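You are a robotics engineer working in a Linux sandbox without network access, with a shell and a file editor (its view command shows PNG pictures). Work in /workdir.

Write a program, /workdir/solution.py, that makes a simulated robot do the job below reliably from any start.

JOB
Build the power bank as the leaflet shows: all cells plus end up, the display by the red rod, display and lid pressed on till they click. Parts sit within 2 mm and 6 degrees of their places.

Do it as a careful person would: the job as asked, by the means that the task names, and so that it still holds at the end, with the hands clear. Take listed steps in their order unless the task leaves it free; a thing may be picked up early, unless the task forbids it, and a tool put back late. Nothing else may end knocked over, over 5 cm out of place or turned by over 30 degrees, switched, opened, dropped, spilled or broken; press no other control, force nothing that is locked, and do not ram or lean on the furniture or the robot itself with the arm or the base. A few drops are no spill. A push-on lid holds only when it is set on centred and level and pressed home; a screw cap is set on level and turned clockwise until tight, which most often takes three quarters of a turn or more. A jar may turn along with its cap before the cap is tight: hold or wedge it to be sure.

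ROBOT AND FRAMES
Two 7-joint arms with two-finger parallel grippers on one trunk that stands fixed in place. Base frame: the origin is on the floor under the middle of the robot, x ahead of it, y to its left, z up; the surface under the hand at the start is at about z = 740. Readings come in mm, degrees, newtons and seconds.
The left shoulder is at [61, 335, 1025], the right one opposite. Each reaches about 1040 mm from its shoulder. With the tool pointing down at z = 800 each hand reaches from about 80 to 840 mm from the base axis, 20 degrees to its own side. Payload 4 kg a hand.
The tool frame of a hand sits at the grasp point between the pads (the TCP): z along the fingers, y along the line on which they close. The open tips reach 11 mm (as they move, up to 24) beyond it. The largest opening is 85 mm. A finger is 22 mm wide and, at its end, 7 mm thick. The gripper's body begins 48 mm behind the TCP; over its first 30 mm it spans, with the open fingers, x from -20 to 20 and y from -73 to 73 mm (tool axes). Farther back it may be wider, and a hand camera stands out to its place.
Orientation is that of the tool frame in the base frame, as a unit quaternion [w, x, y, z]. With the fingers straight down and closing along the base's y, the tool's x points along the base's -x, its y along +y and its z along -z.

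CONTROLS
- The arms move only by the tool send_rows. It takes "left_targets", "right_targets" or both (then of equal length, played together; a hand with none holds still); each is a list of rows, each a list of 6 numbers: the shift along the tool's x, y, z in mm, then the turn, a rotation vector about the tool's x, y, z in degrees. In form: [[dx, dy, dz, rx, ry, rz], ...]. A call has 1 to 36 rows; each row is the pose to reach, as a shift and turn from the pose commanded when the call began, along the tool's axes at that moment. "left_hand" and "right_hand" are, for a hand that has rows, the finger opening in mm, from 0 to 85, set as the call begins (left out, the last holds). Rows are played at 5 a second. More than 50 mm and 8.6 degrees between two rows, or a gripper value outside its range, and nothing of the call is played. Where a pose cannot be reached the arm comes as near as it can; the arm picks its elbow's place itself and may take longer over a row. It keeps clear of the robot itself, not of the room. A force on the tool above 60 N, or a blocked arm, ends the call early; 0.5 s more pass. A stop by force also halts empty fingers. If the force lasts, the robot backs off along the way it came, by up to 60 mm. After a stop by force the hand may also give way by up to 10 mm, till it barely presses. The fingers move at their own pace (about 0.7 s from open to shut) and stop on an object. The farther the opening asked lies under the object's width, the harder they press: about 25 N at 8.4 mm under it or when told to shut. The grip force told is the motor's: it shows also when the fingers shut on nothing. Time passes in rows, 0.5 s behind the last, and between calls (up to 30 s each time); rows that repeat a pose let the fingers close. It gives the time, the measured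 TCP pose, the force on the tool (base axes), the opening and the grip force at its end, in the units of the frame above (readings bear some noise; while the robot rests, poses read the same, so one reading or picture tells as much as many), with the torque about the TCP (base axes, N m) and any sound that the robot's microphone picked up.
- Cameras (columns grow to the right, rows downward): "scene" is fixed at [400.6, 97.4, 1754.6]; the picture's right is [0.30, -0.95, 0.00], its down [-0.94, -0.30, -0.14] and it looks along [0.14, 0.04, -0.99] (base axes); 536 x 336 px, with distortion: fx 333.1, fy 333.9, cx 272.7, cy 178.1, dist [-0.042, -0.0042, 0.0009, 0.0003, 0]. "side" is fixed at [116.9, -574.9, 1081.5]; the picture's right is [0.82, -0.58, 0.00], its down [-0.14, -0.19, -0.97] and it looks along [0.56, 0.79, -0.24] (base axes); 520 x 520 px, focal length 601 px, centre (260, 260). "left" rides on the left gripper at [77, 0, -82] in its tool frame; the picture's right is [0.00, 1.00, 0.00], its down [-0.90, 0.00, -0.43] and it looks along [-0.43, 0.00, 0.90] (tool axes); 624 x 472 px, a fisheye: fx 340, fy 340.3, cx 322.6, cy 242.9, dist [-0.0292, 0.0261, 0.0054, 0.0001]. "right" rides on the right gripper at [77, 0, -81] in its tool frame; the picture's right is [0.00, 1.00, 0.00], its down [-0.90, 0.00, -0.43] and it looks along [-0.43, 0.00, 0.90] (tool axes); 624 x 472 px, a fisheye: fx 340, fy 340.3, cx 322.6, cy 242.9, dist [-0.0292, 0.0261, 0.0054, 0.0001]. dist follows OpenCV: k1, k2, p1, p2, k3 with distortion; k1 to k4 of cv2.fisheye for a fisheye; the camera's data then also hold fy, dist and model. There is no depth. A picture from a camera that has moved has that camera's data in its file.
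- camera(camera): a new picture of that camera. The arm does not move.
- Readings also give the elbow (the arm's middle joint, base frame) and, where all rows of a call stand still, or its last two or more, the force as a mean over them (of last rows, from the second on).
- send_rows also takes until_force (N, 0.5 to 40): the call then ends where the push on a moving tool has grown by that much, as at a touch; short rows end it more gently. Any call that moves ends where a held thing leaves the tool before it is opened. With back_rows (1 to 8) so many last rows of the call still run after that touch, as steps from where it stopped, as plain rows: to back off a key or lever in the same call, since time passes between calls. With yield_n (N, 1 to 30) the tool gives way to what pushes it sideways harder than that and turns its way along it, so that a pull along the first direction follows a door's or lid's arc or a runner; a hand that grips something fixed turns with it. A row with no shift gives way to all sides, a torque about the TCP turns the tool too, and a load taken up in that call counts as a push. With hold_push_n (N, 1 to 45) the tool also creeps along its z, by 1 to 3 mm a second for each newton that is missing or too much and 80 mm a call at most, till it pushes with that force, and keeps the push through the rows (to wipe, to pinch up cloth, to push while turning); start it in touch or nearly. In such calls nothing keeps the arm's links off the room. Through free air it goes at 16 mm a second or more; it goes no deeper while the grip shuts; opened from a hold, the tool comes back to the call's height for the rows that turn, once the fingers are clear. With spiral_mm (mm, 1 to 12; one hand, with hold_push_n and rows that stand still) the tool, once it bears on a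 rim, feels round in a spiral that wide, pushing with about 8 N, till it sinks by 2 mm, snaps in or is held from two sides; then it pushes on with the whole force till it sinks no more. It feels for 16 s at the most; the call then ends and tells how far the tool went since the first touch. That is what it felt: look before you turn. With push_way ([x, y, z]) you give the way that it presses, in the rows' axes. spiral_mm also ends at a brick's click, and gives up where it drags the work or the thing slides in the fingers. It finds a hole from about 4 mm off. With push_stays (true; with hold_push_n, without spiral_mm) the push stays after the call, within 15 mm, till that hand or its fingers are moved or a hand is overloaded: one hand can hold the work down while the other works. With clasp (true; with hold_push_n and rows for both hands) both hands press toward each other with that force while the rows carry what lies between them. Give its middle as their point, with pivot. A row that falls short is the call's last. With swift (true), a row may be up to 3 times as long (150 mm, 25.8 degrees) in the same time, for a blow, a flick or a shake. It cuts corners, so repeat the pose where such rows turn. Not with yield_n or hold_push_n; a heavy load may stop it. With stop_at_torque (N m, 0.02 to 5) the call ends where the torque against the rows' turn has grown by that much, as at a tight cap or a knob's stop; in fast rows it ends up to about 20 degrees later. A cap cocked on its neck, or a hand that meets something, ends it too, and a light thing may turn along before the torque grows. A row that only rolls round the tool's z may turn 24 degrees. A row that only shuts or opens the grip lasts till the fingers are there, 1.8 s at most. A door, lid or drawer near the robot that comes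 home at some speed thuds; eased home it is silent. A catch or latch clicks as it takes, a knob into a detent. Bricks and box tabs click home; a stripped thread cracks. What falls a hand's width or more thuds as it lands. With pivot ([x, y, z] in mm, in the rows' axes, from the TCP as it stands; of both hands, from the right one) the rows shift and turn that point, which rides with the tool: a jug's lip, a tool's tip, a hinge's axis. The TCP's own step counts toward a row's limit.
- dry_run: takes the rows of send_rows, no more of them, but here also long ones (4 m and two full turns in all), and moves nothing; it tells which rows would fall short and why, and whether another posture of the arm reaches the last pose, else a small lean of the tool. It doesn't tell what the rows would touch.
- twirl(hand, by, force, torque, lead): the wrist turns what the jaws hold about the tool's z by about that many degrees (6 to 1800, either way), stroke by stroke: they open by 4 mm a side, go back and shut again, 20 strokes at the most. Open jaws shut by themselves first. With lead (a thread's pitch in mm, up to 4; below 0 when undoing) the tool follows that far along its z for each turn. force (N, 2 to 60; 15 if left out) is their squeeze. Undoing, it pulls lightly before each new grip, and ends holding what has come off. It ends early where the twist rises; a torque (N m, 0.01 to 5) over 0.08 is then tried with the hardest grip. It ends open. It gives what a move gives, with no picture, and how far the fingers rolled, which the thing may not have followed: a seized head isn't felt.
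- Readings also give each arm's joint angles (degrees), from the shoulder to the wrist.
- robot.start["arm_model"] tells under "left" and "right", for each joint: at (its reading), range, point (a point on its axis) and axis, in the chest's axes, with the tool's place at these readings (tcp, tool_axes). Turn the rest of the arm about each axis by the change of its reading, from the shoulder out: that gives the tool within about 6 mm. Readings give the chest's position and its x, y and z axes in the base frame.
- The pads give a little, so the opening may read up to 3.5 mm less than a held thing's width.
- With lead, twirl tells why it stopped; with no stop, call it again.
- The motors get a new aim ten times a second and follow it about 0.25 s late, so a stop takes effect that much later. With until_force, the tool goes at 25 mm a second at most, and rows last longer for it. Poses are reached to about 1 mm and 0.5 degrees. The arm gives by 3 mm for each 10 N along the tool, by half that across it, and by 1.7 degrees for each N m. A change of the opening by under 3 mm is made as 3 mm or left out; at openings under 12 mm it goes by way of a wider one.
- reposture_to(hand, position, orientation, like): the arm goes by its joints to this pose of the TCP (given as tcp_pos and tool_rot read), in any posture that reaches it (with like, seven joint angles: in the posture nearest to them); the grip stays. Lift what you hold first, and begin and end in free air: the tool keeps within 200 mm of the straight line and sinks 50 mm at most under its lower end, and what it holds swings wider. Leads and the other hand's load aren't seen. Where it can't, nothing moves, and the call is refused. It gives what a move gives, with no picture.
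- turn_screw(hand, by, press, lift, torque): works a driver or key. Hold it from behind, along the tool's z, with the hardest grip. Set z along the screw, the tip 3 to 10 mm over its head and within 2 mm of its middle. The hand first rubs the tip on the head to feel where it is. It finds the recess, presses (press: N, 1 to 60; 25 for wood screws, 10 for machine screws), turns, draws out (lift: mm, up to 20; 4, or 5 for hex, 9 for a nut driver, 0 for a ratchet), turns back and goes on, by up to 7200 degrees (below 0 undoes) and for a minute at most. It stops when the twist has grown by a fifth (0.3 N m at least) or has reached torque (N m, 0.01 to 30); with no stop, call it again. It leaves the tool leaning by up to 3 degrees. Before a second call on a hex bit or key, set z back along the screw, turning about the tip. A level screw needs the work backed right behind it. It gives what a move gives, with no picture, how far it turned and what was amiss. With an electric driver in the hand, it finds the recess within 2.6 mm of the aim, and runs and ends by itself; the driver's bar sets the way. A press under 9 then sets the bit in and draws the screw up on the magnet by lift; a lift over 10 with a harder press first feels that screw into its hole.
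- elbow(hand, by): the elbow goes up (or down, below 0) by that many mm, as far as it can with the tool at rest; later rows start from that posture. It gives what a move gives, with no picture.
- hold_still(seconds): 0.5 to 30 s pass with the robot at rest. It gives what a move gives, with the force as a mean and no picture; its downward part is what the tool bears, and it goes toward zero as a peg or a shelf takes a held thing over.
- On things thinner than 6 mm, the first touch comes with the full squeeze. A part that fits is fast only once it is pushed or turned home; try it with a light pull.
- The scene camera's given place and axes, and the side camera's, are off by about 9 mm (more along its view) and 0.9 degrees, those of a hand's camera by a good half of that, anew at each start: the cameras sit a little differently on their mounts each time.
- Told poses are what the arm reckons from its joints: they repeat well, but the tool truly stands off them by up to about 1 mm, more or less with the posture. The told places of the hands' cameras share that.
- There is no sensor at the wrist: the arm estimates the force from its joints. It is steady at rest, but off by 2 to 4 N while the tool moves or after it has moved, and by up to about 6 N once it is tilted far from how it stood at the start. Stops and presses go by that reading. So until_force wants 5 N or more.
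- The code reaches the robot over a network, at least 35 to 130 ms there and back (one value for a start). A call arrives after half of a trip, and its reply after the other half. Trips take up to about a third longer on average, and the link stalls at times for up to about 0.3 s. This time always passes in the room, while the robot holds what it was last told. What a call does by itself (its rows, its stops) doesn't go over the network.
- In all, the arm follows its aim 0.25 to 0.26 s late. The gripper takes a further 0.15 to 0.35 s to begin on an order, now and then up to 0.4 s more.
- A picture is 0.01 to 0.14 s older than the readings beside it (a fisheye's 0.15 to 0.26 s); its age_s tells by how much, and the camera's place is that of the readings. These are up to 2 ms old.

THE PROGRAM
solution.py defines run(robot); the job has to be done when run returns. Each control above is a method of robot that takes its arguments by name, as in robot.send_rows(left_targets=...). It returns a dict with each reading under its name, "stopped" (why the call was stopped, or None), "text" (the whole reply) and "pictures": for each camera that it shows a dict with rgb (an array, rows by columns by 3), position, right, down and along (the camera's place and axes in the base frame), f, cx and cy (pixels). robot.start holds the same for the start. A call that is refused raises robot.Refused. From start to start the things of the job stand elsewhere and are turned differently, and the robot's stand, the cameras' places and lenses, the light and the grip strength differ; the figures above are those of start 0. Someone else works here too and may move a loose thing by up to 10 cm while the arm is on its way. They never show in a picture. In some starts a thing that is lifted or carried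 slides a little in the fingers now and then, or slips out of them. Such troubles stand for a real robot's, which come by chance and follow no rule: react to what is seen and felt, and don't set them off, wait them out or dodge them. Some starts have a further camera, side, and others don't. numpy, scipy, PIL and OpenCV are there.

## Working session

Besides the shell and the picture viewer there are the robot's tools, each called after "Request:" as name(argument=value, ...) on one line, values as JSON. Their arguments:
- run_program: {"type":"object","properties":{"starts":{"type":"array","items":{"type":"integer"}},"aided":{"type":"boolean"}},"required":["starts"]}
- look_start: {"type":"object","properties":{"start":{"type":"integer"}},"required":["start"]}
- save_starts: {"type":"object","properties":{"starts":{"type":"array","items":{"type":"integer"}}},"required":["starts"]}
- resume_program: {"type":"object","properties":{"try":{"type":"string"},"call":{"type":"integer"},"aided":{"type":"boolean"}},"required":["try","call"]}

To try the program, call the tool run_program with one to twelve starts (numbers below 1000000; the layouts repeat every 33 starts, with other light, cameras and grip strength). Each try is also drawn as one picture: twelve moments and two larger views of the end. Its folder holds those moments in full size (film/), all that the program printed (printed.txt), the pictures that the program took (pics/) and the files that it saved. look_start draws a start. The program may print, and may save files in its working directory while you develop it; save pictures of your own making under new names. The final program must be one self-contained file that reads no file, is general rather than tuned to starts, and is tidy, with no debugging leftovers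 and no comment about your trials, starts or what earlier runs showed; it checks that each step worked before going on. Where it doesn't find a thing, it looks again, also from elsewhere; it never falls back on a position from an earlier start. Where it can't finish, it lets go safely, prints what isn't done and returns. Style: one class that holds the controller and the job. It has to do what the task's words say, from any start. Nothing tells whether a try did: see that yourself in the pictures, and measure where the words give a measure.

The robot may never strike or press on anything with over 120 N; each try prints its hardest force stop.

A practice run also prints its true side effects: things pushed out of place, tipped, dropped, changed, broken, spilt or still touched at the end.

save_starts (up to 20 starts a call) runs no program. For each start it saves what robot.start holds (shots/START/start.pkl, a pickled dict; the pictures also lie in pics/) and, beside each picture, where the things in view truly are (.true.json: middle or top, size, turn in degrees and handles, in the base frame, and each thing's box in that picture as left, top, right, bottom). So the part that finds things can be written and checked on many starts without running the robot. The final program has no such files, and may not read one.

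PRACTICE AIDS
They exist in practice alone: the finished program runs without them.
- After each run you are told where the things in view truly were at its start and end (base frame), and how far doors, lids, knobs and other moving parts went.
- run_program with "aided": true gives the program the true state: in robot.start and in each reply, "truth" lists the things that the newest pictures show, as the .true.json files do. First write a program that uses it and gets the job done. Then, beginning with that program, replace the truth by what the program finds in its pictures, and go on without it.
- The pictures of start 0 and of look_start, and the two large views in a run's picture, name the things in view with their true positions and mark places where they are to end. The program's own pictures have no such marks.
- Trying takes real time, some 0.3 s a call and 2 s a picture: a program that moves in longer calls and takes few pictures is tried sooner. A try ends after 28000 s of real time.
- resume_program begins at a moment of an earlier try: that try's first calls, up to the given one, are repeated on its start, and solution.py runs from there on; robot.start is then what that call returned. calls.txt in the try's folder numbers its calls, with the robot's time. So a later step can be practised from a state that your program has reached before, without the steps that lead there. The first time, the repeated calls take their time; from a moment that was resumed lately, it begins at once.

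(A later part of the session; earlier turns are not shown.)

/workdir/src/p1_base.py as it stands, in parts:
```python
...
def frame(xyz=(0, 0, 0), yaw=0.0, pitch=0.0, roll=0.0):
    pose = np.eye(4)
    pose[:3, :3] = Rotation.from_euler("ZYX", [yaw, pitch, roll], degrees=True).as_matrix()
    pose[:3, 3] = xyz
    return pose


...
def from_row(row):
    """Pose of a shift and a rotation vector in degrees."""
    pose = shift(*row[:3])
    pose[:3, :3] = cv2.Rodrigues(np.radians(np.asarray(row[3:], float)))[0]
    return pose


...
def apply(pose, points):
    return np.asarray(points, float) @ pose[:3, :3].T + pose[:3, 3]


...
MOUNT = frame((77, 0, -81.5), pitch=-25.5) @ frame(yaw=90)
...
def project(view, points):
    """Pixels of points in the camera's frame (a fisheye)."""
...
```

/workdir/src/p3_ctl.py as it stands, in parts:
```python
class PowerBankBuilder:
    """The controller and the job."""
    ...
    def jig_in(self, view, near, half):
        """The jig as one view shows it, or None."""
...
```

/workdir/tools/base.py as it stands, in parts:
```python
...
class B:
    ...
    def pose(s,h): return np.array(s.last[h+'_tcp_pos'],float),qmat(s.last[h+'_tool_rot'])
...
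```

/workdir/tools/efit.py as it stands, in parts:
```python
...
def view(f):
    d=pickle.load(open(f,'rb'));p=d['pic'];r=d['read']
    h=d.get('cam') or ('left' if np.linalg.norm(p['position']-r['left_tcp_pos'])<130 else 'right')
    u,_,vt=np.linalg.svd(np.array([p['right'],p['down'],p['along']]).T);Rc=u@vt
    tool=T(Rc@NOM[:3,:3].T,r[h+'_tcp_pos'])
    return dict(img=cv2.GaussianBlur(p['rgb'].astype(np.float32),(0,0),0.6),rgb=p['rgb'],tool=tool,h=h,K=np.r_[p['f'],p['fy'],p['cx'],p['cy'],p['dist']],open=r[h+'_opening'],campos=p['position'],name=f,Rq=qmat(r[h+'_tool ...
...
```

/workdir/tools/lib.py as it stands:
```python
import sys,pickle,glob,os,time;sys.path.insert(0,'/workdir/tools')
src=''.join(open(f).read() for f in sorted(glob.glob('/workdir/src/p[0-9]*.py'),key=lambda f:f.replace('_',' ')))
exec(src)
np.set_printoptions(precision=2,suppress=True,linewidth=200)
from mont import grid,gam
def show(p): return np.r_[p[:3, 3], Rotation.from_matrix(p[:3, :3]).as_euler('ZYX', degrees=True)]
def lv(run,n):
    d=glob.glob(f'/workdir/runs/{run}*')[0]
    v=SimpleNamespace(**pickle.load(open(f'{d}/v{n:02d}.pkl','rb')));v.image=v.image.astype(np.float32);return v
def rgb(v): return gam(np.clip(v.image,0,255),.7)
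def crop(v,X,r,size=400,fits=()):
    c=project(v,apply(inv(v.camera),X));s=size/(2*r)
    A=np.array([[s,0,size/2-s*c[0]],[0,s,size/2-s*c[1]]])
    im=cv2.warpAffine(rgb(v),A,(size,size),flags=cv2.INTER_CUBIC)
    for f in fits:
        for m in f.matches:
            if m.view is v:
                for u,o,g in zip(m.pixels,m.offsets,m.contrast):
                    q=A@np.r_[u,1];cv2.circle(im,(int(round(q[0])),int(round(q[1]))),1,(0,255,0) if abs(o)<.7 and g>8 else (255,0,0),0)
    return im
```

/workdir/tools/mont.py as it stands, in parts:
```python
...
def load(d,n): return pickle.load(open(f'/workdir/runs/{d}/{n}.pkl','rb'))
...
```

Request:
run_program(starts=[1,8,2,32,26,9,3,10,22,7,13,29])

```text
start 1: the program ran to its end; ended at 89 s after 67 calls; force stops 0; side effects: none; picture: runs/017_start1/film.png
truly, at the start (base frame, mm): green spring board middle [680.0, -85.0, 755.0], turned -90.0 degrees; tall grey cell holder middle [654.0, 309.0, 755.0], turned -79.0 degrees; purple cell middle [478.0, -34.0, 778.0], turned 93.0 degrees; purple cell middle [485.0, -79.0, 778.0], turned 47.0 degrees; purple cell middle [532.0, -243.0, 749.0], turned 1.0 degrees; purple cell middle [565.0, -30.0, 778.0], turned -90.0 degrees; purple cell middle [565.0, -85.0, 778.0], turned -90.0 degrees; purple cell middle [565.0, -140.0, 778.0], turned -90.0 degrees; white cell holder middle [580.0, 345.0, 752.0], turned -90.0 degrees; blue control board middle [671.0, 162.0, 753.0], turned 5.0 degrees; orange button middle [703.0, 90.0, 751.0], turned 136.0 degrees; aluminium sleeve middle [710.0, 345.0, 790.0], turned -90.0 degrees; charge display middle [770.0, -139.0, 750.0], turned 42.0 degrees; black port lid middle [476.0, 350.0, 750.0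], turned 140.0 degrees; black end cap middle [570.0, 130.0, 795.0], turned -90.0 degrees; green job board middle [625.0, 130.0, 759.0], turned -90.0 degrees
truly, at the end (base frame, mm): green spring board middle [680.0, -85.0, 755.0], turned -90.0 degrees; tall grey cell holder middle [654.0, 309.0, 755.0], turned -79.0 degrees; purple cell middle [478.0, -34.0, 778.0], turned 93.0 degrees; purple cell middle [485.0, -79.0, 778.0], turned 47.0 degrees; purple cell middle [532.0, -243.0, 749.0], turned 1.0 degrees; purple cell middle [565.0, -30.0, 778.0], turned -90.0 degrees; purple cell middle [565.0, -85.0, 778.0], turned -90.0 degrees; purple cell middle [565.0, -140.0, 778.0], turned -90.0 degrees; white cell holder middle [580.0, 345.0, 752.0], turned -90.0 degrees; blue control board middle [671.0, 162.0, 753.0], turned 5.0 degrees; orange button middle [703.0, 90.0, 751.0], turned 136.0 degrees; aluminium sleeve middle [710.0, 345.0, 790.0], turned -90.0 degrees; charge display middle [770.0, -139.0, 750.0], turned 42.0 degrees; black port lid middle [476.0, 350.0, 750.0], turned 140.0 degrees; black end cap middle [570.0, 130.0, 795.0], turned -90.0 degrees; green job board middle [625.0, 130.0, 759.0], turned -90.0 degrees

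start 8: the program ran to its end; ended at 92 s after 67 calls; force stops 0; side effects: none; picture: runs/017_start8/film.png
truly, at the start (base frame, mm): green spring board middle [680.0, -85.0, 755.0], turned -90.0 degrees; tall grey cell holder middle [600.0, 421.0, 755.0], turned 118.0 degrees; purple cell middle [527.0, 15.0, 778.0], turned 160.0 degrees; purple cell middle [510.0, -85.0, 778.0], turned -90.0 degrees; purple cell middle [546.0, -208.0, 778.0], turned -8.0 degrees; purple cell middle [565.0, -30.0, 778.0], turned -90.0 degrees; purple cell middle [565.0, -85.0, 778.0], turned -90.0 degrees; purple cell middle [565.0, -140.0, 778.0], turned -90.0 degrees; white cell holder middle [729.0, 411.0, 752.0], turned -52.0 degrees; blue control board middle [789.0, -191.0, 752.0], turned 156.0 degrees; orange button middle [630.0, 82.0, 751.0], turned -175.0 degrees; aluminium sleeve middle [408.0, 410.0, 754.0], turned 92.0 degrees; charge display middle [733.0, -115.0, 750.0], turned -90.0 degrees; black port lid middle [517.0, 345.0, 750.0], turned -90.0 degrees; black end cap middle [570.0, 130.0, 795.0], turned -90.0 degrees; green job board middle [625.0, 130.0, 759.0], turned -90.0 degrees
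truly, at the end (base frame, mm): green spring board middle [680.0, -85.0, 755.0], turned -90.0 degrees; tall grey cell holder middle [600.0, 421.0, 755.0], turned 118.0 degrees; purple cell middle [527.0, 15.0, 778.0], turned 160.0 degrees; purple cell middle [510.0, -85.0, 778.0], turned -90.0 degrees; purple cell middle [546.0, -208.0, 778.0], turned -8.0 degrees; purple cell middle [565.0, -30.0, 778.0], turned -90.0 degrees; purple cell middle [565.0, -85.0, 778.0], turned -90.0 degrees; purple cell middle [565.0, -140.0, 778.0], turned -90.0 degrees; white cell holder middle [729.0, 411.0, 752.0], turned -52.0 degrees; blue control board middle [789.0, -191.0, 752.0], turned 156.0 degrees; orange button middle [630.0, 82.0, 751.0], turned -175.0 degrees; aluminium sleeve middle [408.0, 410.0, 754.0], turned 92.0 degrees; charge display middle [733.0, -115.0, 750.0], turned -90.0 degrees; black port lid middle [517.0, 345.0, 750.0], turned -90.0 degrees; black end cap middle [570.0, 130.0, 795.0], turned -90.0 degrees; green job board middle [625.0, 130.0, 759.0], turned -90.0 degrees

start 2: the program ran to its end; ended at 89 s after 67 calls; force stops 0; side effects: none; picture: runs/017_start2/film.png
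truly, at the start (base frame, mm): green spring board middle [680.0, -85.0, 755.0], turned -90.0 degrees; tall grey cell holder middle [634.0, 328.0, 755.0], turned 94.0 degrees; purple cell middle [419.0, -6.0, 749.0], turned 88.0 degrees; purple cell middle [510.0, -85.0, 778.0], turned -90.0 degrees; purple cell middle [510.0, -140.0, 778.0], turned -90.0 degrees; purple cell middle [565.0, -30.0, 778.0], turned -90.0 degrees; purple cell middle [565.0, -85.0, 778.0], turned -90.0 degrees; purple cell middle [565.0, -140.0, 778.0], turned -90.0 degrees; white cell holder middle [580.0, 345.0, 752.0], turned -90.0 degrees; blue control board middle [682.0, 152.0, 753.0], turned -134.0 degrees; orange button middle [609.0, -230.0, 745.0], turned -127.0 degrees; aluminium sleeve middle [769.0, 360.0, 790.0], turned -84.0 degrees; charge display middle [733.0, -115.0, 750.0], turned -90.0 degrees; black port lid middle [517.0, 440.0, 750.0], turned -76.0 degrees; black end cap middle [570.0, 130.0, 795.0], turned -90.0 degrees; green job board middle [625.0, 130.0, 759.0], turned -90.0 degrees
truly, at the end (base frame, mm): green spring board middle [680.0, -85.0, 755.0], turned -90.0 degrees; tall grey cell holder middle [634.0, 328.0, 755.0], turned 94.0 degrees; purple cell middle [419.0, -6.0, 749.0], turned 88.0 degrees; purple cell middle [510.0, -85.0, 778.0], turned -90.0 degrees; purple cell middle [510.0, -140.0, 778.0], turned -90.0 degrees; purple cell middle [565.0, -30.0, 778.0], turned -90.0 degrees; purple cell middle [565.0, -85.0, 778.0], turned -90.0 degrees; purple cell middle [565.0, -140.0, 778.0], turned -90.0 degrees; white cell holder middle [580.0, 345.0, 752.0], turned -90.0 degrees; blue control board middle [682.0, 152.0, 753.0], turned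 -134.0 degrees; orange button middle [609.0, -230.0, 745.0], turned -127.0 degrees; aluminium sleeve middle [769.0, 360.0, 790.0], turned -84.0 degrees; charge display middle [733.0, -115.0, 750.0], turned -90.0 degrees; black port lid middle [517.0, 440.0, 750.0], turned -76.0 degrees; black end cap middle [570.0, 130.0, 795.0], turned -90.0 degrees; green job board middle [625.0, 130.0, 759.0], turned -90.0 degrees

start 32: the program ran to its end; ended at 87 s after 67 calls; force stops 0; side effects: none; picture: runs/017_start32/film.png
truly, at the start (base frame, mm): green spring board middle [680.0, 15.0, 755.0], turned -90.0 degrees; tall grey cell holder middle [737.0, 436.0, 755.0], turned -101.0 degrees; purple cell middle [416.0, 104.0, 749.0], turned 89.0 degrees; purple cell middle [429.0, -48.0, 772.0], turned -107.0 degrees; purple cell middle [510.0, -40.0, 778.0], turned -90.0 degrees; purple cell middle [565.0, 70.0, 778.0], turned -90.0 degrees; purple cell middle [565.0, 15.0, 778.0], turned -90.0 degrees; purple cell middle [565.0, -40.0, 778.0], turned -90.0 degrees; white cell holder middle [641.0, 317.0, 752.0], turned -71.0 degrees; blue control board middle [670.0, 144.0, 753.0], turned -156.0 degrees; orange button middle [718.0, -121.0, 746.0], turned 4.0 degrees; aluminium sleeve middle [679.0, 548.0, 790.0], turned -176.0 degrees; charge display middle [733.0, -15.0, 750.0], turned -90.0 degrees; black port lid middle [465.0, 528.0, 751.0], turned -48.0 degrees; black end cap middle [570.0, 230.0, 795.0], turned -90.0 degrees; green job board middle [625.0, 230.0, 759.0], turned -90.0 degrees
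truly, at the end (base frame, mm): green spring board middle [680.0, 15.0, 755.0], turned -90.0 degrees; tall grey cell holder middle [737.0, 436.0, 755.0], turned -101.0 degrees; purple cell middle [416.0, 104.0, 749.0], turned 89.0 degrees; purple cell middle [429.0, -48.0, 772.0], turned -107.0 degrees; purple cell middle [510.0, -40.0, 778.0], turned -90.0 degrees; purple cell middle [565.0, 70.0, 778.0], turned -90.0 degrees; purple cell middle [565.0, 15.0, 778.0], turned -90.0 degrees; purple cell middle [565.0, -40.0, 778.0], turned -90.0 degrees; white cell holder middle [641.0, 317.0, 752.0], turned -71.0 degrees; blue control board middle [670.0, 144.0, 753.0], turned -156.0 degrees; orange button middle [718.0, -121.0, 746.0], turned 4.0 degrees; aluminium sleeve middle [679.0, 548.0, 790.0], turned -176.0 degrees; charge display middle [733.0, -15.0, 750.0], turned -90.0 degrees; black port lid middle [465.0, 528.0, 751.0], turned -48.0 degrees; black end cap middle [570.0, 230.0, 795.0], turned -90.0 degrees; green job board middle [625.0, 230.0, 759.0], turned -90.0 degrees

start 26: the program ran to its end; ended at 93 s after 67 calls; force stops 0; side effects: none; picture: runs/017_start26/film.png
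truly, at the start (base frame, mm): green spring board middle [730.0, -35.0, 755.0], turned -90.0 degrees; tall grey cell holder middle [690.0, 395.0, 755.0], turned -90.0 degrees; purple cell middle [498.0, -44.0, 772.0], turned 12.0 degrees; purple cell middle [551.0, -55.0, 778.0], turned -150.0 degrees; purple cell middle [560.0, -90.0, 778.0], turned -90.0 degrees; purple cell middle [615.0, 20.0, 778.0], turned -90.0 degrees; purple cell middle [615.0, -35.0, 778.0], turned -90.0 degrees; purple cell middle [615.0, -90.0, 778.0], turned -90.0 degrees; white cell holder middle [630.0, 395.0, 752.0], turned -90.0 degrees; blue control board middle [724.0, -166.0, 751.0], turned 175.0 degrees; orange button middle [662.0, 152.0, 751.0], turned -45.0 degrees; aluminium sleeve middle [783.0, 486.0, 790.0], turned -85.0 degrees; charge display middle [792.0, -77.0, 750.0], turned -21.0 degrees; black port lid middle [532.0, 441.0, 750.0], turned 83.0 degrees; black end cap middle [620.0, 180.0, 795.0], turned -90.0 degrees; green job board middle [675.0, 180.0, 759.0], turned -90.0 degrees
truly, at the end (base frame, mm): green spring board middle [730.0, -35.0, 755.0], turned -90.0 degrees; tall grey cell holder middle [690.0, 395.0, 755.0], turned -90.0 degrees; purple cell middle [498.0, -44.0, 772.0], turned 12.0 degrees; purple cell middle [551.0, -55.0, 778.0], turned -150.0 degrees; purple cell middle [560.0, -90.0, 778.0], turned -90.0 degrees; purple cell middle [615.0, 20.0, 778.0], turned -90.0 degrees; purple cell middle [615.0, -35.0, 778.0], turned -90.0 degrees; purple cell middle [615.0, -90.0, 778.0], turned -90.0 degrees; white cell holder middle [630.0, 395.0, 752.0], turned -90.0 degrees; blue control board middle [724.0, -166.0, 751.0], turned 175.0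 degrees; orange button middle [662.0, 152.0, 751.0], turned -45.0 degrees; aluminium sleeve middle [783.0, 486.0, 790.0], turned -85.0 degrees; charge display middle [792.0, -77.0, 750.0], turned -21.0 degrees; black port lid middle [532.0, 441.0, 750.0], turned 83.0 degrees; black end cap middle [620.0, 180.0, 795.0], turned -90.0 degrees; green job board middle [675.0, 180.0, 759.0], turned -90.0 degrees

start 9: the program ran to its end; ended at 87 s after 67 calls; force stops 0; side effects: none; picture: runs/017_start9/film.png
truly, at the start (base frame, mm): green spring board middle [730.0, -35.0, 755.0], turned -90.0 degrees; tall grey cell holder middle [693.0, 281.0, 755.0], turned -102.0 degrees; purple cell middle [576.0, 73.0, 778.0], turned 142.0 degrees; purple cell middle [560.0, -35.0, 778.0], turned -90.0 degrees; purple cell middle [567.0, -116.0, 778.0], turned -97.0 degrees; purple cell middle [615.0, 20.0, 778.0], turned -90.0 degrees; purple cell middle [615.0, -35.0, 778.0], turned -90.0 degrees; purple cell middle [615.0, -90.0, 778.0], turned -90.0 degrees; white cell holder middle [630.0, 395.0, 752.0], turned -90.0 degrees; blue control board middle [659.0, -171.0, 751.0], turned -16.0 degrees; orange button middle [680.0, 120.0, 751.0], turned 23.0 degrees; aluminium sleeve middle [732.0, 439.0, 790.0], turned 28.0 degrees; charge display middle [783.0, -65.0, 750.0], turned -90.0 degrees; black port lid middle [527.0, 444.0, 750.0], turned -74.0 degrees; black end cap middle [620.0, 180.0, 795.0], turned -90.0 degrees; green job board middle [675.0, 180.0, 759.0], turned -90.0 degrees
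truly, at the end (base frame, mm): green spring board middle [730.0, -35.0, 755.0], turned -90.0 degrees; tall grey cell holder middle [693.0, 281.0, 755.0], turned -102.0 degrees; purple cell middle [576.0, 73.0, 778.0], turned 142.0 degrees; purple cell middle [560.0, -35.0, 778.0], turned -90.0 degrees; purple cell middle [567.0, -116.0, 778.0], turned -97.0 degrees; purple cell middle [615.0, 20.0, 778.0], turned -90.0 degrees; purple cell middle [615.0, -35.0, 778.0], turned -90.0 degrees; purple cell middle [615.0, -90.0, 778.0], turned -90.0 degrees; white cell holder middle [630.0, 395.0, 752.0], turned -90.0 degrees; blue control board middle [659.0, -171.0, 751.0], turned -16.0 degrees; orange button middle [680.0, 120.0, 751.0], turned 23.0 degrees; aluminium sleeve middle [732.0, 439.0, 790.0], turned 28.0 degrees; charge display middle [783.0, -65.0, 750.0], turned -90.0 degrees; black port lid middle [527.0, 444.0, 750.0], turned -74.0 degrees; black end cap middle [620.0, 180.0, 795.0], turned -90.0 degrees; green job board middle [675.0, 180.0, 759.0], turned -90.0 degrees

start 3: the program ran to its end; ended at 92 s after 67 calls; force stops 0; side effects: none; picture: runs/017_start3/film.png
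truly, at the start (base frame, mm): green spring board middle [680.0, -85.0, 755.0], turned -90.0 degrees; tall grey cell holder middle [640.0, 345.0, 755.0], turned -90.0 degrees; purple cell middle [440.0, -71.0, 772.0], turned 81.0 degrees; purple cell middle [510.0, -85.0, 778.0], turned -90.0 degrees; purple cell middle [510.0, -140.0, 778.0], turned -90.0 degrees; purple cell middle [568.0, -1.0, 778.0], turned 71.0 degrees; purple cell middle [565.0, -85.0, 778.0], turned -90.0 degrees; purple cell middle [565.0, -140.0, 778.0], turned -90.0 degrees; white cell holder middle [586.0, 433.0, 752.0], turned 92.0 degrees; blue control board middle [623.0, -85.0, 760.0], turned -90.0 degrees; orange button middle [750.0, -192.0, 751.0], turned 34.0 degrees; aluminium sleeve middle [698.0, 280.0, 790.0], turned 106.0 degrees; charge display middle [733.0, -115.0, 750.0], turned -90.0 degrees; black port lid middle [493.0, 450.0, 750.0], turned 130.0 degrees; black end cap middle [570.0, 130.0, 795.0], turned -90.0 degrees; green job board middle [625.0, 130.0, 759.0], turned -90.0 degrees
truly, at the end (base frame, mm): green spring board middle [680.0, -85.0, 755.0], turned -90.0 degrees; tall grey cell holder middle [640.0, 345.0, 755.0], turned -90.0 degrees; purple cell middle [440.0, -71.0, 772.0], turned 81.0 degrees; purple cell middle [510.0, -85.0, 778.0], turned -90.0 degrees; purple cell middle [510.0, -140.0, 778.0], turned -90.0 degrees; purple cell middle [568.0, -1.0, 778.0], turned 71.0 degrees; purple cell middle [565.0, -85.0, 778.0], turned -90.0 degrees; purple cell middle [565.0, -140.0, 778.0], turned -90.0 degrees; white cell holder middle [586.0, 433.0, 752.0], turned 92.0 degrees; blue control board middle [623.0, -85.0, 760.0], turned -90.0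 degrees; orange button middle [750.0, -192.0, 751.0], turned 34.0 degrees; aluminium sleeve middle [698.0, 280.0, 790.0], turned 106.0 degrees; charge display middle [733.0, -115.0, 750.0], turned -90.0 degrees; black port lid middle [493.0, 450.0, 750.0], turned 130.0 degrees; black end cap middle [570.0, 130.0, 795.0], turned -90.0 degrees; green job board middle [625.0, 130.0, 759.0], turned -90.0 degrees

start 10: the program ran to its end; ended at 89 s after 67 calls; force stops 0; side effects: none; picture: runs/017_start10/film.png
truly, at the start (base frame, mm): green spring board middle [680.0, -85.0, 755.0], turned -90.0 degrees; tall grey cell holder middle [755.0, 283.0, 755.0], turned 106.0 degrees; purple cell middle [447.0, -94.0, 772.0], turned 162.0 degrees; purple cell middle [517.0, -64.0, 778.0], turned 7.0 degrees; purple cell middle [510.0, -140.0, 778.0], turned -90.0 degrees; purple cell middle [565.0, -30.0, 778.0], turned -90.0 degrees; purple cell middle [565.0, -85.0, 778.0], turned -90.0 degrees; purple cell middle [565.0, -140.0, 778.0], turned -90.0 degrees; white cell holder middle [580.0, 345.0, 752.0], turned -90.0 degrees; blue control board middle [633.0, 99.0, 753.0], turned 73.0 degrees; orange button middle [612.0, -228.0, 745.0], turned -134.0 degrees; aluminium sleeve middle [618.0, 235.0, 790.0], turned -1.0 degrees; charge display middle [755.0, -131.0, 750.0], turned 44.0 degrees; black port lid middle [459.0, 401.0, 750.0], turned 137.0 degrees; black end cap middle [570.0, 130.0, 795.0], turned -90.0 degrees; green job board middle [625.0, 130.0, 759.0], turned -90.0 degrees
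truly, at the end (base frame, mm): green spring board middle [680.0, -85.0, 755.0], turned -90.0 degrees; tall grey cell holder middle [755.0, 283.0, 755.0], turned 106.0 degrees; purple cell middle [447.0, -94.0, 772.0], turned 162.0 degrees; purple cell middle [517.0, -64.0, 778.0], turned 7.0 degrees; purple cell middle [510.0, -140.0, 778.0], turned -90.0 degrees; purple cell middle [565.0, -30.0, 778.0], turned -90.0 degrees; purple cell middle [565.0, -85.0, 778.0], turned -90.0 degrees; purple cell middle [565.0, -140.0, 778.0], turned -90.0 degrees; white cell holder middle [580.0, 345.0, 752.0], turned -90.0 degrees; blue control board middle [633.0, 99.0, 753.0], turned 73.0 degrees; orange button middle [612.0, -228.0, 745.0], turned -134.0 degrees; aluminium sleeve middle [618.0, 235.0, 790.0], turned -1.0 degrees; charge display middle [755.0, -131.0, 750.0], turned 44.0 degrees; black port lid middle [459.0, 401.0, 750.0], turned 137.0 degrees; black end cap middle [570.0, 130.0, 795.0], turned -90.0 degrees; green job board middle [625.0, 130.0, 759.0], turned -90.0 degrees

start 22: the program ran to its end; ended at 91 s after 67 calls; force stops 0; side effects: none; picture: runs/017_start22/film.png
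truly, at the start (base frame, mm): green spring board middle [730.0, -135.0, 755.0], turned -90.0 degrees; tall grey cell holder middle [690.0, 295.0, 755.0], turned -90.0 degrees; purple cell middle [497.0, -38.0, 772.0], turned -2.0 degrees; purple cell middle [519.0, -158.0, 778.0], turned 48.0 degrees; purple cell middle [533.0, -211.0, 778.0], turned -126.0 degrees; purple cell middle [563.0, -101.0, 778.0], turned -80.0 degrees; purple cell middle [615.0, -135.0, 778.0], turned -90.0 degrees; purple cell middle [615.0, -190.0, 778.0], turned -90.0 degrees; white cell holder middle [630.0, 295.0, 752.0], turned -90.0 degrees; blue control board middle [695.0, 131.0, 753.0], turned 57.0 degrees; orange button middle [657.0, -111.0, 751.0], turned 86.0 degrees; aluminium sleeve middle [811.0, 355.0, 790.0], turned 19.0 degrees; charge display middle [783.0, -165.0, 750.0], turned -90.0 degrees; black port lid middle [516.0, 314.0, 751.0], turned -44.0 degrees; black end cap middle [620.0, 80.0, 795.0], turned -90.0 degrees; green job board middle [675.0, 80.0, 759.0], turned -90.0 degrees
truly, at the end (base frame, mm): green spring board middle [730.0, -135.0, 755.0], turned -90.0 degrees; tall grey cell holder middle [690.0, 295.0, 755.0], turned -90.0 degrees; purple cell middle [497.0, -38.0, 772.0], turned -2.0 degrees; purple cell middle [519.0, -158.0, 778.0], turned 48.0 degrees; purple cell middle [533.0, -211.0, 778.0], turned -126.0 degrees; purple cell middle [563.0, -101.0, 778.0], turned -80.0 degrees; purple cell middle [615.0, -135.0, 778.0], turned -90.0 degrees; purple cell middle [615.0, -190.0, 778.0], turned -90.0 degrees; white cell holder middle [630.0, 295.0, 752.0], turned -90.0 degrees; blue control board middle [695.0, 131.0, 753.0],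 turned 57.0 degrees; orange button middle [657.0, -111.0, 751.0], turned 86.0 degrees; aluminium sleeve middle [811.0, 355.0, 790.0], turned 19.0 degrees; charge display middle [783.0, -165.0, 750.0], turned -90.0 degrees; black port lid middle [516.0, 314.0, 751.0], turned -44.0 degrees; black end cap middle [620.0, 80.0, 795.0], turned -90.0 degrees; green job board middle [675.0, 80.0, 759.0], turned -90.0 degrees

start 7: the program ran to its end; ended at 88 s after 67 calls; force stops 0; side effects: none; picture: runs/017_start7/film.png
truly, at the start (base frame, mm): green spring board middle [730.0, -85.0, 755.0], turned -90.0 degrees; tall grey cell holder middle [690.0, 345.0, 755.0], turned -90.0 degrees; purple cell middle [576.0, 3.0, 778.0], turned 99.0 degrees; purple cell middle [560.0, -85.0, 778.0], turned -90.0 degrees; purple cell middle [560.0, -140.0, 778.0], turned -90.0 degrees; purple cell middle [615.0, -30.0, 778.0], turned -90.0 degrees; purple cell middle [615.0, -85.0, 778.0], turned -90.0 degrees; purple cell middle [615.0, -140.0, 778.0], turned -90.0 degrees; white cell holder middle [630.0, 345.0, 752.0], turned -90.0 degrees; blue control board middle [736.0, 76.0, 753.0], turned 52.0 degrees; orange button middle [676.0, -229.0, 745.0], turned -138.0 degrees; aluminium sleeve middle [679.0, 235.0, 790.0], turned -1.0 degrees; charge display middle [813.0, -144.0, 750.0], turned 5.0 degrees; black port lid middle [521.0, 404.0, 750.0], turned 21.0 degrees; black end cap middle [620.0, 130.0, 795.0], turned -90.0 degrees; green job board middle [675.0, 130.0, 759.0], turned -90.0 degrees
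truly, at the end (base frame, mm): green spring board middle [730.0, -85.0, 755.0], turned -90.0 degrees; tall grey cell holder middle [690.0, 345.0, 755.0], turned -90.0 degrees; purple cell middle [576.0, 3.0, 778.0], turned 99.0 degrees; purple cell middle [560.0, -85.0, 778.0], turned -90.0 degrees; purple cell middle [560.0, -140.0, 778.0], turned -90.0 degrees; purple cell middle [615.0, -30.0, 778.0], turned -90.0 degrees; purple cell middle [615.0, -85.0, 778.0], turned -90.0 degrees; purple cell middle [615.0, -140.0, 778.0], turned -90.0 degrees; white cell holder middle [630.0, 345.0, 752.0], turned -90.0 degrees; blue control board middle [736.0, 76.0, 753.0], turned 52.0 degrees; orange button middle [676.0, -229.0, 745.0], turned -138.0 degrees; aluminium sleeve middle [679.0, 235.0, 790.0], turned -1.0 degrees; charge display middle [813.0, -144.0, 750.0], turned 5.0 degrees; black port lid middle [521.0, 404.0, 750.0], turned 21.0 degrees; black end cap middle [620.0, 130.0, 795.0], turned -90.0 degrees; green job board middle [675.0, 130.0, 759.0], turned -90.0 degrees

start 13: the program ran to its end; ended at 91 s after 67 calls; force stops 0; side effects: none; picture: runs/017_start13/film.png
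truly, at the start (base frame, mm): green spring board middle [730.0, -135.0, 755.0], turned -90.0 degrees; tall grey cell holder middle [690.0, 295.0, 755.0], turned -90.0 degrees; purple cell middle [491.0, -121.0, 772.0], turned 47.0 degrees; purple cell middle [560.0, -135.0, 778.0], turned -90.0 degrees; purple cell middle [545.0, -223.0, 778.0], turned 161.0 degrees; purple cell middle [601.0, -100.0, 778.0], turned 11.0 degrees; purple cell middle [615.0, -135.0, 778.0], turned -90.0 degrees; purple cell middle [615.0, -190.0, 778.0], turned -90.0 degrees; white cell holder middle [625.0, 236.0, 752.0], turned -115.0 degrees; blue control board middle [811.0, -61.0, 753.0], turned -92.0 degrees; orange button middle [640.0, -230.0, 751.0], turned 7.0 degrees; aluminium sleeve middle [778.0, 370.0, 790.0], turned 51.0 degrees; charge display middle [768.0, -190.0, 750.0], turned -118.0 degrees; black port lid middle [533.0, 387.0, 750.0], turned 47.0 degrees; black end cap middle [620.0, 80.0, 795.0], turned -90.0 degrees; green job board middle [675.0, 80.0, 759.0], turned -90.0 degrees
truly, at the end (base frame, mm): green spring board middle [730.0, -135.0, 755.0], turned -90.0 degrees; tall grey cell holder middle [690.0, 295.0, 755.0], turned -90.0 degrees; purple cell middle [491.0, -121.0, 772.0], turned 47.0 degrees; purple cell middle [560.0, -135.0, 778.0], turned -90.0 degrees; purple cell middle [545.0, -223.0, 778.0], turned 161.0 degrees; purple cell middle [601.0, -100.0, 778.0], turned 11.0 degrees; purple cell middle [615.0, -135.0, 778.0], turned -90.0 degrees; purple cell middle [615.0, -190.0, 778.0], turned -90.0 degrees; white cell holder middle [625.0, 236.0, 752.0], turned -115.0 degrees; blue control board middle [811.0, -61.0, 753.0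], turned -92.0 degrees; orange button middle [640.0, -230.0, 751.0], turned 7.0 degrees; aluminium sleeve middle [778.0, 370.0, 790.0], turned 51.0 degrees; charge display middle [768.0, -190.0, 750.0], turned -118.0 degrees; black port lid middle [533.0, 387.0, 750.0], turned 47.0 degrees; black end cap middle [620.0, 80.0, 795.0], turned -90.0 degrees; green job board middle [675.0, 80.0, 759.0], turned -90.0 degrees

start 29: the program ran to its end; ended at 93 s after 67 calls; force stops 0; side effects: none; picture: runs/017_start29/film.png
truly, at the start (base frame, mm): green spring board middle [730.0, -35.0, 755.0], turned -90.0 degrees; tall grey cell holder middle [702.0, 309.0, 755.0], turned 88.0 degrees; purple cell middle [472.0, 112.0, 749.0], turned 84.0 degrees; purple cell middle [533.0, -18.0, 778.0], turned -121.0 degrees; purple cell middle [476.0, -91.0, 772.0], turned -117.0 degrees; purple cell middle [615.0, 20.0, 778.0], turned -90.0 degrees; purple cell middle [601.0, -58.0, 778.0], turned -5.0 degrees; purple cell middle [615.0, -90.0, 778.0], turned -90.0 degrees; white cell holder middle [630.0, 395.0, 752.0], turned -90.0 degrees; blue control board middle [674.0, 95.0, 753.0], turned -79.0 degrees; orange button middle [765.0, 116.0, 751.0], turned 45.0 degrees; aluminium sleeve middle [791.0, 460.0, 790.0], turned 29.0 degrees; charge display middle [738.0, -133.0, 750.0], turned 85.0 degrees; black port lid middle [534.0, 443.0, 750.0], turned -50.0 degrees; black end cap middle [620.0, 180.0, 795.0], turned -90.0 degrees; green job board middle [675.0, 180.0, 759.0], turned -90.0 degrees
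truly, at the end (base frame, mm): green spring board middle [730.0, -35.0, 755.0], turned -90.0 degrees; tall grey cell holder middle [702.0, 309.0, 755.0], turned 88.0 degrees; purple cell middle [472.0, 112.0, 749.0], turned 84.0 degrees; purple cell middle [533.0, -18.0, 778.0], turned -121.0 degrees; purple cell middle [476.0, -91.0, 772.0], turned -117.0 degrees; purple cell middle [615.0, 20.0, 778.0], turned -90.0 degrees; purple cell middle [601.0, -58.0, 778.0], turned -5.0 degrees; purple cell middle [615.0, -90.0, 778.0], turned -90.0 degrees; white cell holder middle [630.0, 395.0, 752.0], turned -90.0 degrees; blue control board middle [674.0, 95.0, 753.0], turned -79.0 degrees; orange button middle [765.0, 116.0, 751.0], turned 45.0 degrees; aluminium sleeve middle [791.0, 460.0, 790.0], turned 29.0 degrees; charge display middle [738.0, -133.0, 750.0], turned 85.0 degrees; black port lid middle [534.0, 443.0, 750.0], turned -50.0 degrees; black end cap middle [620.0, 180.0, 795.0], turned -90.0 degrees; green job board middle [675.0, 180.0, 759.0], turned -90.0 degrees
```

```bash
cd /workdir/runs; cut -c1-170 017_start32/log.txt | grep mv; grep -H "^J\|None [0-9.]*$\|False" 017_start*/log.txt | cut -c1-190
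```

```text
  mv right [ 330.2 -419.3 1000.2] err [ 0.2   0.3  -0.2   0.34  0.11  0.23] None [-18.8, 0.2, 0.0, 115.5, -0.3, 64.4, 18.7] True
  mv left [565.  149.9 977.4] err [ 0.    0.1  -0.4  -0.11 -0.11 -0.11] None [8.7, 35.5, -19.7, 71.7, 11.6, 74.7, -28.1] True
  mv left [488.  234.2 896.3] err [ 0.2  -0.59 -0.17  0.    0.06 -0.  ] None [3.0, 20.8, -15.7, 115.7, 19.2, 31.3, -32.3] True
  mv left [524.5 297.  896.7] err [-0.09 -0.53 -0.66 -0.03  0.14  0.06] None [-36.8, 35.7, -48.1, 103.0, 19.1, 44.2, 43.7] True
  mv left [561.1 228.4 914.3] err [ 0.16 -0.61 -0.15 -0.01 -0.29 -0.08] None [-0.8, 43.2, -38.3, 79.4, 39.3, 77.2, 45.6] True
  mv left [565.7 233.9 914.3] err [ 0.17 -0.29 -0.15  0.08 -0.06 -0.24] None [-1.0, 47.3, -22.1, 64.3, 11.9, 85.6, -19.0] True
  mv left [562.7 238.7 914.5] err [ 0.43  0.34 -0.43  0.02  0.14 -0.04] None [-4.6, 37.5, -10.8, 80.9, -8.3, 66.3, -70.6] True
  mv left [560.9 160.7 896.1] err [-0.27  0.41 -0.09 -0.32  0.27 -0.04] None [30.6, 41.6, 7.5, 76.0, 9.5, 69.1, -118.5] True
  mv left [649.7 330.8 961.2] err [-0.02 -0.26  0.32  0.11  0.11 -0.  ] None [-9.1, 43.8, -19.9, 59.5, 14.0, 78.7, -8.4] True
  mv left [649.3 530.9 961.8] err [-0.42 -0.36 -0.28  0.    0.   -0.  ] None [-26.2, 49.1, -19.8, 48.8, 14.9, 84.0, 11.5] True
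  mv left [439.8 529.9 962. ] err [ 0.08  0.64 -0.48  0.    0.23 -0.  ] None [-44.9, 23.0, -23.8, 96.2, 10.2, 62.8, 18.2] True
  mv left [440.1 330.5 960.6] err [0.38 0.04 0.92 0.11 0.11 0.11] None [-23.4, 17.7, -29.8, 104.9, 10.2, 59.9, -10.3] True
  mv left [ 329.7  419.1 1000.3] err [-0.3  -0.35 -0.3  -0.11  0.23 -0.  ] None [-42.1, 0.7, -23.5, 115.0, 0.2, 64.2, 18.5] True
  mv right [496.6 230.6 891.6] err [-0.66 -0.06  0.6   0.01  0.06 -0.11] None [53.3, 58.4, -12.9, 42.9, 25.1, 72.9, -65.5] True
  mv right [509.5 262.3 893.4] err [ 0.    0.22  1.19 -0.24 -0.04  0.12] None [58.2, 66.2, -2.3, 24.7, 16.8, 81.8, -118.6] True
  mv right [568.9 224.1 910.6] err [ 0.45 -0.14 -0.29  0.14  0.23  0.1 ] None [40.6, 64.7, -12.1, 25.3, 0.6, 79.3, -135.0] True
  mv right [544.4 203.1 906. ] err [-0.55 -0.35  0.09 -0.22  0.23 -0.19] None [39.2, 65.5, -21.8, 24.9, 9.8, 85.6, -49.2] True
  mv right [542.5 201.2 904.6] err [ 3.03  0.4  -0.02 12.43 -3.6  54.22] None [44.4, 75.1, -20.0, 1.3, 12.5, 102.5, -29.8] True
  mv right [530.9 154.3 887.1] err [ -4.85 -38.82   4.14  -1.65   6.14  47.05] None [26.3, 50.2, -29.1, 68.2, 13.6, 49.2, -7.7] False
  mv right [558.7  71.8 937.7] err [-69.74  42.87   6.64   0.41  -5.97  40.64] None [34.1, 46.8, -5.1, 56.0, -1.4, 72.1, -77.4] False
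  mv right [491.9 -92.8 936.7] err [-157.82   23.34   24.82    4.2    -8.04   34.73] None [17.1, 33.0, -10.4, 83.3, -3.1, 67.0, -59.5] False
  mv right [367.8 -10.  965.9] err [-71.92 -59.46  -4.38   3.72  -6.85  31.01] None [31.4, 23.8, -13.2, 93.0, -2.7, 64.2, -73.3] False
  mv right [473.1 134.7 967.1] err [33.38 -4.16 -5.58  3.36 -6.13 27.32] None [40.8, 48.1, -10.7, 48.5, 1.0, 83.9, -75.5] False
017_start1/log.txt:JL [569.96 129.82 756.67 -89.94   0.03  -0.01] [ 2.09 -3.03 -2.84  0.14  0.11  0.38]
017_start1/log.txt:JR [570.26 128.87 758.46 -90.15   0.     0.  ] [-3.9  -3.77  8.96  0.67 -0.18  0.14]
017_start10/log.txt:JL [570.1  130.74 756.72 -90.24  -0.17   0.21] [-0.92 -2.39 -7.18 -0.25  0.16  0.12]
017_start10/log.txt:JR [570.08 130.72 757.27 -90.54  -0.11   0.31] [ 1.35  1.41 -1.48  0.18  0.01  0.1 ]
017_start13/log.txt:JL [619.97  80.45 752.98 -89.28   0.01   0.01] [ 2.99 -2.66 -2.76 -0.03  0.26 -0.35]
017_start13/log.txt:JR [620.13  80.37 756.44 -90.23   0.01   0.03] [ 0.62  6.08  0.14 -0.21  0.26 -0.24]
017_start2/log.txt:JL [569.89 130.1  756.2  -89.87  -0.12   0.  ] [ 1.75 -3.48 -1.56  0.13  0.81  0.1 ]
017_start2/log.txt:JR [570.34 130.09 755.71 -90.03  -0.06  -0.01] [-2.24 -3.06 -2.94 -0.28 -0.02  0.01]
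017_start22/log.txt:JL [619.87  80.1  756.39 -89.93   0.11  -0.  ] [ 6.47  6.38  6.88 -0.69  0.3   1.05]
017_start22/log.txt:JR [619.79  80.42 756.22 -90.87  -0.02   0.05] [ 0.6   2.78 -1.25 -0.01  0.15  0.23]
017_start26/log.txt:JL [619.67 179.84 756.35 -90.63  -0.25   0.03] [ 2.14  1.21 -2.09 -0.15  0.06  0.3 ]
017_start26/log.txt:  mv right [580.  100.6 884.7] err [ -8.32 -39.67   5.51  -2.11   6.64  44.06] None [15.5, 53.2, -38.6, 67.3, 21.4, 51.3, -2.6] False
017_start26/log.txt:JR [619.61 181.2  757.17 -90.08  -0.02   0.05] [-2.65 -3.31  8.29 -0.28 -0.25 -0.34]
017_start26/log.txt:  mv right [606.5  21.9 934.5] err [-66.46  41.59   6.26   0.47  -5.09  38.35] None [24.5, 47.9, -14.8, 55.7, 7.5, 70.5, -74.0] False
017_start26/log.txt:  mv right [ 550.  -147.9  933.1] err [-149.67   27.74   28.25    5.11   -7.32   32.66] None [4.6, 38.2, -19.6, 76.2, 3.9, 70.1, -54.7] False
017_start26/log.txt:  mv right [420.4 -66.4 963.4] err [-69.27 -53.76  -2.05   4.52  -6.37  28.61] None [15.6, 25.8, -22.4, 91.9, 2.1, 64.6, -65.5] False
017_start26/log.txt:  mv right [521.9  84.3 966.6] err [32.23 -4.46 -5.25  3.82 -5.55 25.56] None [31.0, 48.9, -20.0, 48.7, 8.2, 84.0, -70.9] False
017_start29/log.txt:JL [620.07 180.12 756.27 -90.35  -0.06   0.08] [ 0.99  2.45 -2.32  0.16 -0.23 -0.03]
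017_start29/log.txt:  mv right [580.6 100.7 884.5] err [ -8.52 -39.47   5.58  -2.03   6.56  44.08] None [15.1, 53.6, -39.6, 67.1, 22.5, 51.6, -3.2] False
017_start29/log.txt:JR [620.19 180.34 755.11 -88.94  -0.04  -0.03] [-4.9   0.15 12.26 -0.32  0.64 -0.99]
017_start29/log.txt:  mv right [606.4  22.3 934.4] err [-66.96  41.45   6.22   0.36  -5.1   38.2 ] None [24.2, 48.2, -15.7, 55.4, 8.4, 70.8, -74.3] False
017_start29/log.txt:  mv right [ 550.2 -148.1  931.9] err [-149.87   28.22   29.37    5.11   -7.21   32.66] None [3.9, 38.5, -20.9, 76.2, 4.8, 69.9, -55.4] False
017_start29/log.txt:  mv right [421.6 -66.3 962.9] err [-68.47 -53.58  -1.63   4.4   -6.14  28.62] None [14.8, 26.1, -23.6, 91.8, 2.9, 64.7, -66.2] False
017_start29/log.txt:  mv right [522.5  84.1 966.8] err [32.43 -3.98 -5.53  3.93 -5.43 25.32] None [30.6, 49.0, -21.1, 48.7, 9.2, 84.0, -71.0] False
017_start3/log.txt:JL [569.77 130.05 756.38 -89.65   0.01   0.01] [ 2.92 -3.45 -9.02 -0.03  0.37 -0.06]
017_start3/log.txt:JR [570.19 129.6  756.3  -90.69  -0.22   0.04] [ 0.92 -4.43  1.42  0.7  -0.37  0.64]
017_start32/log.txt:JL [569.72 230.54 756.52 -90.15  -0.03   0.03] [ 2.07 -5.29 -0.69  0.76  0.16  0.45]
017_start32/log.txt:  mv right [530.9 154.3 887.1] err [ -4.85 -38.82   4.14  -1.65   6.14  47.05] None [26.3, 50.2, -29.1, 68.2, 13.6, 49.2, -7.7] False
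017_start32/log.txt:JR [569.7  230.11 756.25 -90.07  -0.06   0.03] [-2.07  4.   -1.07 -0.19  0.14  0.33]
017_start32/log.txt:  mv right [558.7  71.8 937.7] err [-69.74  42.87   6.64   0.41  -5.97  40.64] None [34.1, 46.8, -5.1, 56.0, -1.4, 72.1, -77.4] False
017_start32/log.txt:  mv right [491.9 -92.8 936.7] err [-157.82   23.34   24.82    4.2    -8.04   34.73] None [17.1, 33.0, -10.4, 83.3, -3.1, 67.0, -59.5] False
017_start32/log.txt:  mv right [367.8 -10.  965.9] err [-71.92 -59.46  -4.38   3.72  -6.85  31.01] None [31.4, 23.8, -13.2, 93.0, -2.7, 64.2, -73.3] False
017_start32/log.txt:  mv right [473.1 134.7 967.1] err [33.38 -4.16 -5.58  3.36 -6.13 27.32] None [40.8, 48.1, -10.7, 48.5, 1.0, 83.9, -75.5] False
017_start7/log.txt:JL [619.74 130.05 756.93 -90.23  -0.14   0.11] [-4.4   3.55 -4.94 -0.13 -0.32  0.49]
017_start7/log.txt:  mv right [576.5  56.6 887.6] err [ -2.13 -43.24   4.78  -4.53   5.43  43.3 ] None [10.9, 49.8, -40.0, 74.4, 24.3, 49.0, -3.1] False
017_start7/log.txt:JR [619.87 131.71 756.86 -89.67  -0.04   0.14] [ 2.06 -1.69  8.68  0.02 -0.38  0.13]
017_start7/log.txt:  mv right [611.5 -21.6 941.8] err [-69.06  41.32   6.27   1.1   -4.15  37.83] None [20.3, 46.8, -16.3, 56.7, 8.8, 73.1, -71.1] False
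017_start7/log.txt:  mv right [ 545.3 -193.1  939. ] err [-154.44   23.15   22.93    3.95   -5.     32.66] None [-0.2, 35.1, -20.9, 80.7, 6.2, 68.1, -52.5] False
017_start7/log.txt:  mv right [ 418.1 -112.9  962.4] err [-71.64 -57.05  -0.47   3.71  -4.63  28.6 ] None [9.3, 22.5, -24.2, 97.2, 3.5, 62.7, -62.2] False
017_start7/log.txt:  mv right [519.4  36.2 966.4] err [29.66 -6.15 -4.47  3.12 -4.16 25.19] None [25.7, 44.0, -22.6, 59.0, 10.5, 79.4, -69.5] False
017_start8/log.txt:JL [570.3  130.22 756.16 -90.1   -0.     0.18] [ 4.32 -3.12  7.55  0.1   0.03  0.11]
017_start8/log.txt:JR [571.21 131.08 757.09 -89.49   0.23   0.14] [ 3.46 -5.14 -7.27  0.52  0.26 -0.37]
017_start9/log.txt:JL [619.9  180.22 756.29 -89.75  -0.02  -0.  ] [ 3.29  1.76  1.44 -0.21  0.29  0.06]
017_start9/log.txt:  mv right [580.  100.6 884.7] err [ -8.67 -39.9    5.36  -2.13   6.31  44.23] None [16.5, 52.8, -36.6, 67.0, 19.5, 51.3, -1.7] False
017_start9/log.txt:JR [620.17 180.19 756.61 -90.01   0.11   0.01] [-1.47 -1.9   0.86 -0.08  0.33 -0.01]
017_start9/log.txt:  mv right [606.1  22.6 935.1] err [-67.01  41.17   5.55   0.12  -5.08  38.33] None [26.2, 47.8, -11.1, 55.3, 4.8, 70.9, -72.5] False
017_start9/log.txt:  mv right [ 549.5 -147.9  932.9] err [-150.4    28.12   28.39    5.23   -7.09   32.92] None [6.3, 37.6, -16.4, 76.6, 1.7, 69.5, -53.2] False
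017_start9/log.txt:  mv right [420.6 -66.2 962.7] err [-69.3  -53.58  -1.41   4.4   -6.14  28.62] None [17.8, 25.3, -19.1, 92.1, 0.6, 64.4, -64.1] False
017_start9/log.txt:  mv right [522.7  83.8 966.4] err [32.8  -3.58 -5.11  3.47 -5.55 25.32] None [32.2, 48.8, -17.1, 48.3, 6.3, 84.3, -69.6] False
```

```bash
cd /workdir/tools; cat > cal2.py <<'E'
from lib import *
B=PowerBankBuilder.__new__(PowerBankBuilder)
def solve(sightings,jig):
        for found in sightings:
            found.flip = frame(yaw=180 * (found.pose[:3, 0] @ jig[:3, 0] < 0))
        def misfit(unknown):
            errors = [unknown * np.r_[[0.1] * 3, [1] * 3, [0.01] * 3, 20, 20, 0.1]]
            for found in sightings:
                pairs = found.matches[0]
                camera = pairs.view.tool @ MOUNT @ from_row(unknown[:6])
                points = apply(inv(camera) @ jig @ from_row(unknown[6:]) @ found.flip, pairs.points)
                error = np.sum((project(pairs.view, points) - pairs.pixels) * pairs.normals, 1) - pairs.offsets
                errors.append(error * np.sqrt(pairs.weights))
            return np.concatenate(errors)
        unknown = least_squares(misfit, np.zeros(12), loss="soft_l1").x
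        r = least_squares(misfit, unknown, loss="cauchy", f_scale=0.5);unknown=r.x
        return unknown,np.median(np.abs(r.fun)),r.nfev
if __name__=='__main__':
  for s in (13,22,29,3,26,10):
    run=f'017_start{s}/';M=pickle.load(open(f'/workdir/runs/{run}meta.pkl','rb'))
    J=frame((round(M['jl'][0,3],-1),round(M['jl'][1,3],-1),756.5),-90)
    for h,idx in (('left',[1,2,3,4,5,6,7,10,0]),('right',[11,12,13,14,15,16,17,20])):
        V=[lv(run,i) for i in idx]
        for v in V: v.camera=v.tool@MOUNT
        S=[B.jig_in(v,J[:3,3],(130,130)) for v in V]
        print(s,h,[round(float(f.score),2) if f else 0 for f in S])
        for sub in (S[:6],S):
            u,m,n=solve([f for f in sub if f],J);print('    ',u,round(m,2),n)
E
python3 cal2.py
```

```text
Traceback (most recent call last):
  File "/workdir/tools/cal2.py", line 23, in <module>
    V=[lv(run,i) for i in idx]
       ~~^^^^^^^
  File "/workdir/tools/lib.py", line 9, in lv
    v=SimpleNamespace(**pickle.load(open(f'{d}/v{n:02d}.pkl','rb')));v.image=v.image.astype(np.float32);return v
                                    ~~~~^^^^^^^^^^^^^^^^^^^^^^^^^^
NotADirectoryError: [Errno 20] Not a directory: '/workdir/runs/017_start13/v20.pkl/v01.pkl'
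```

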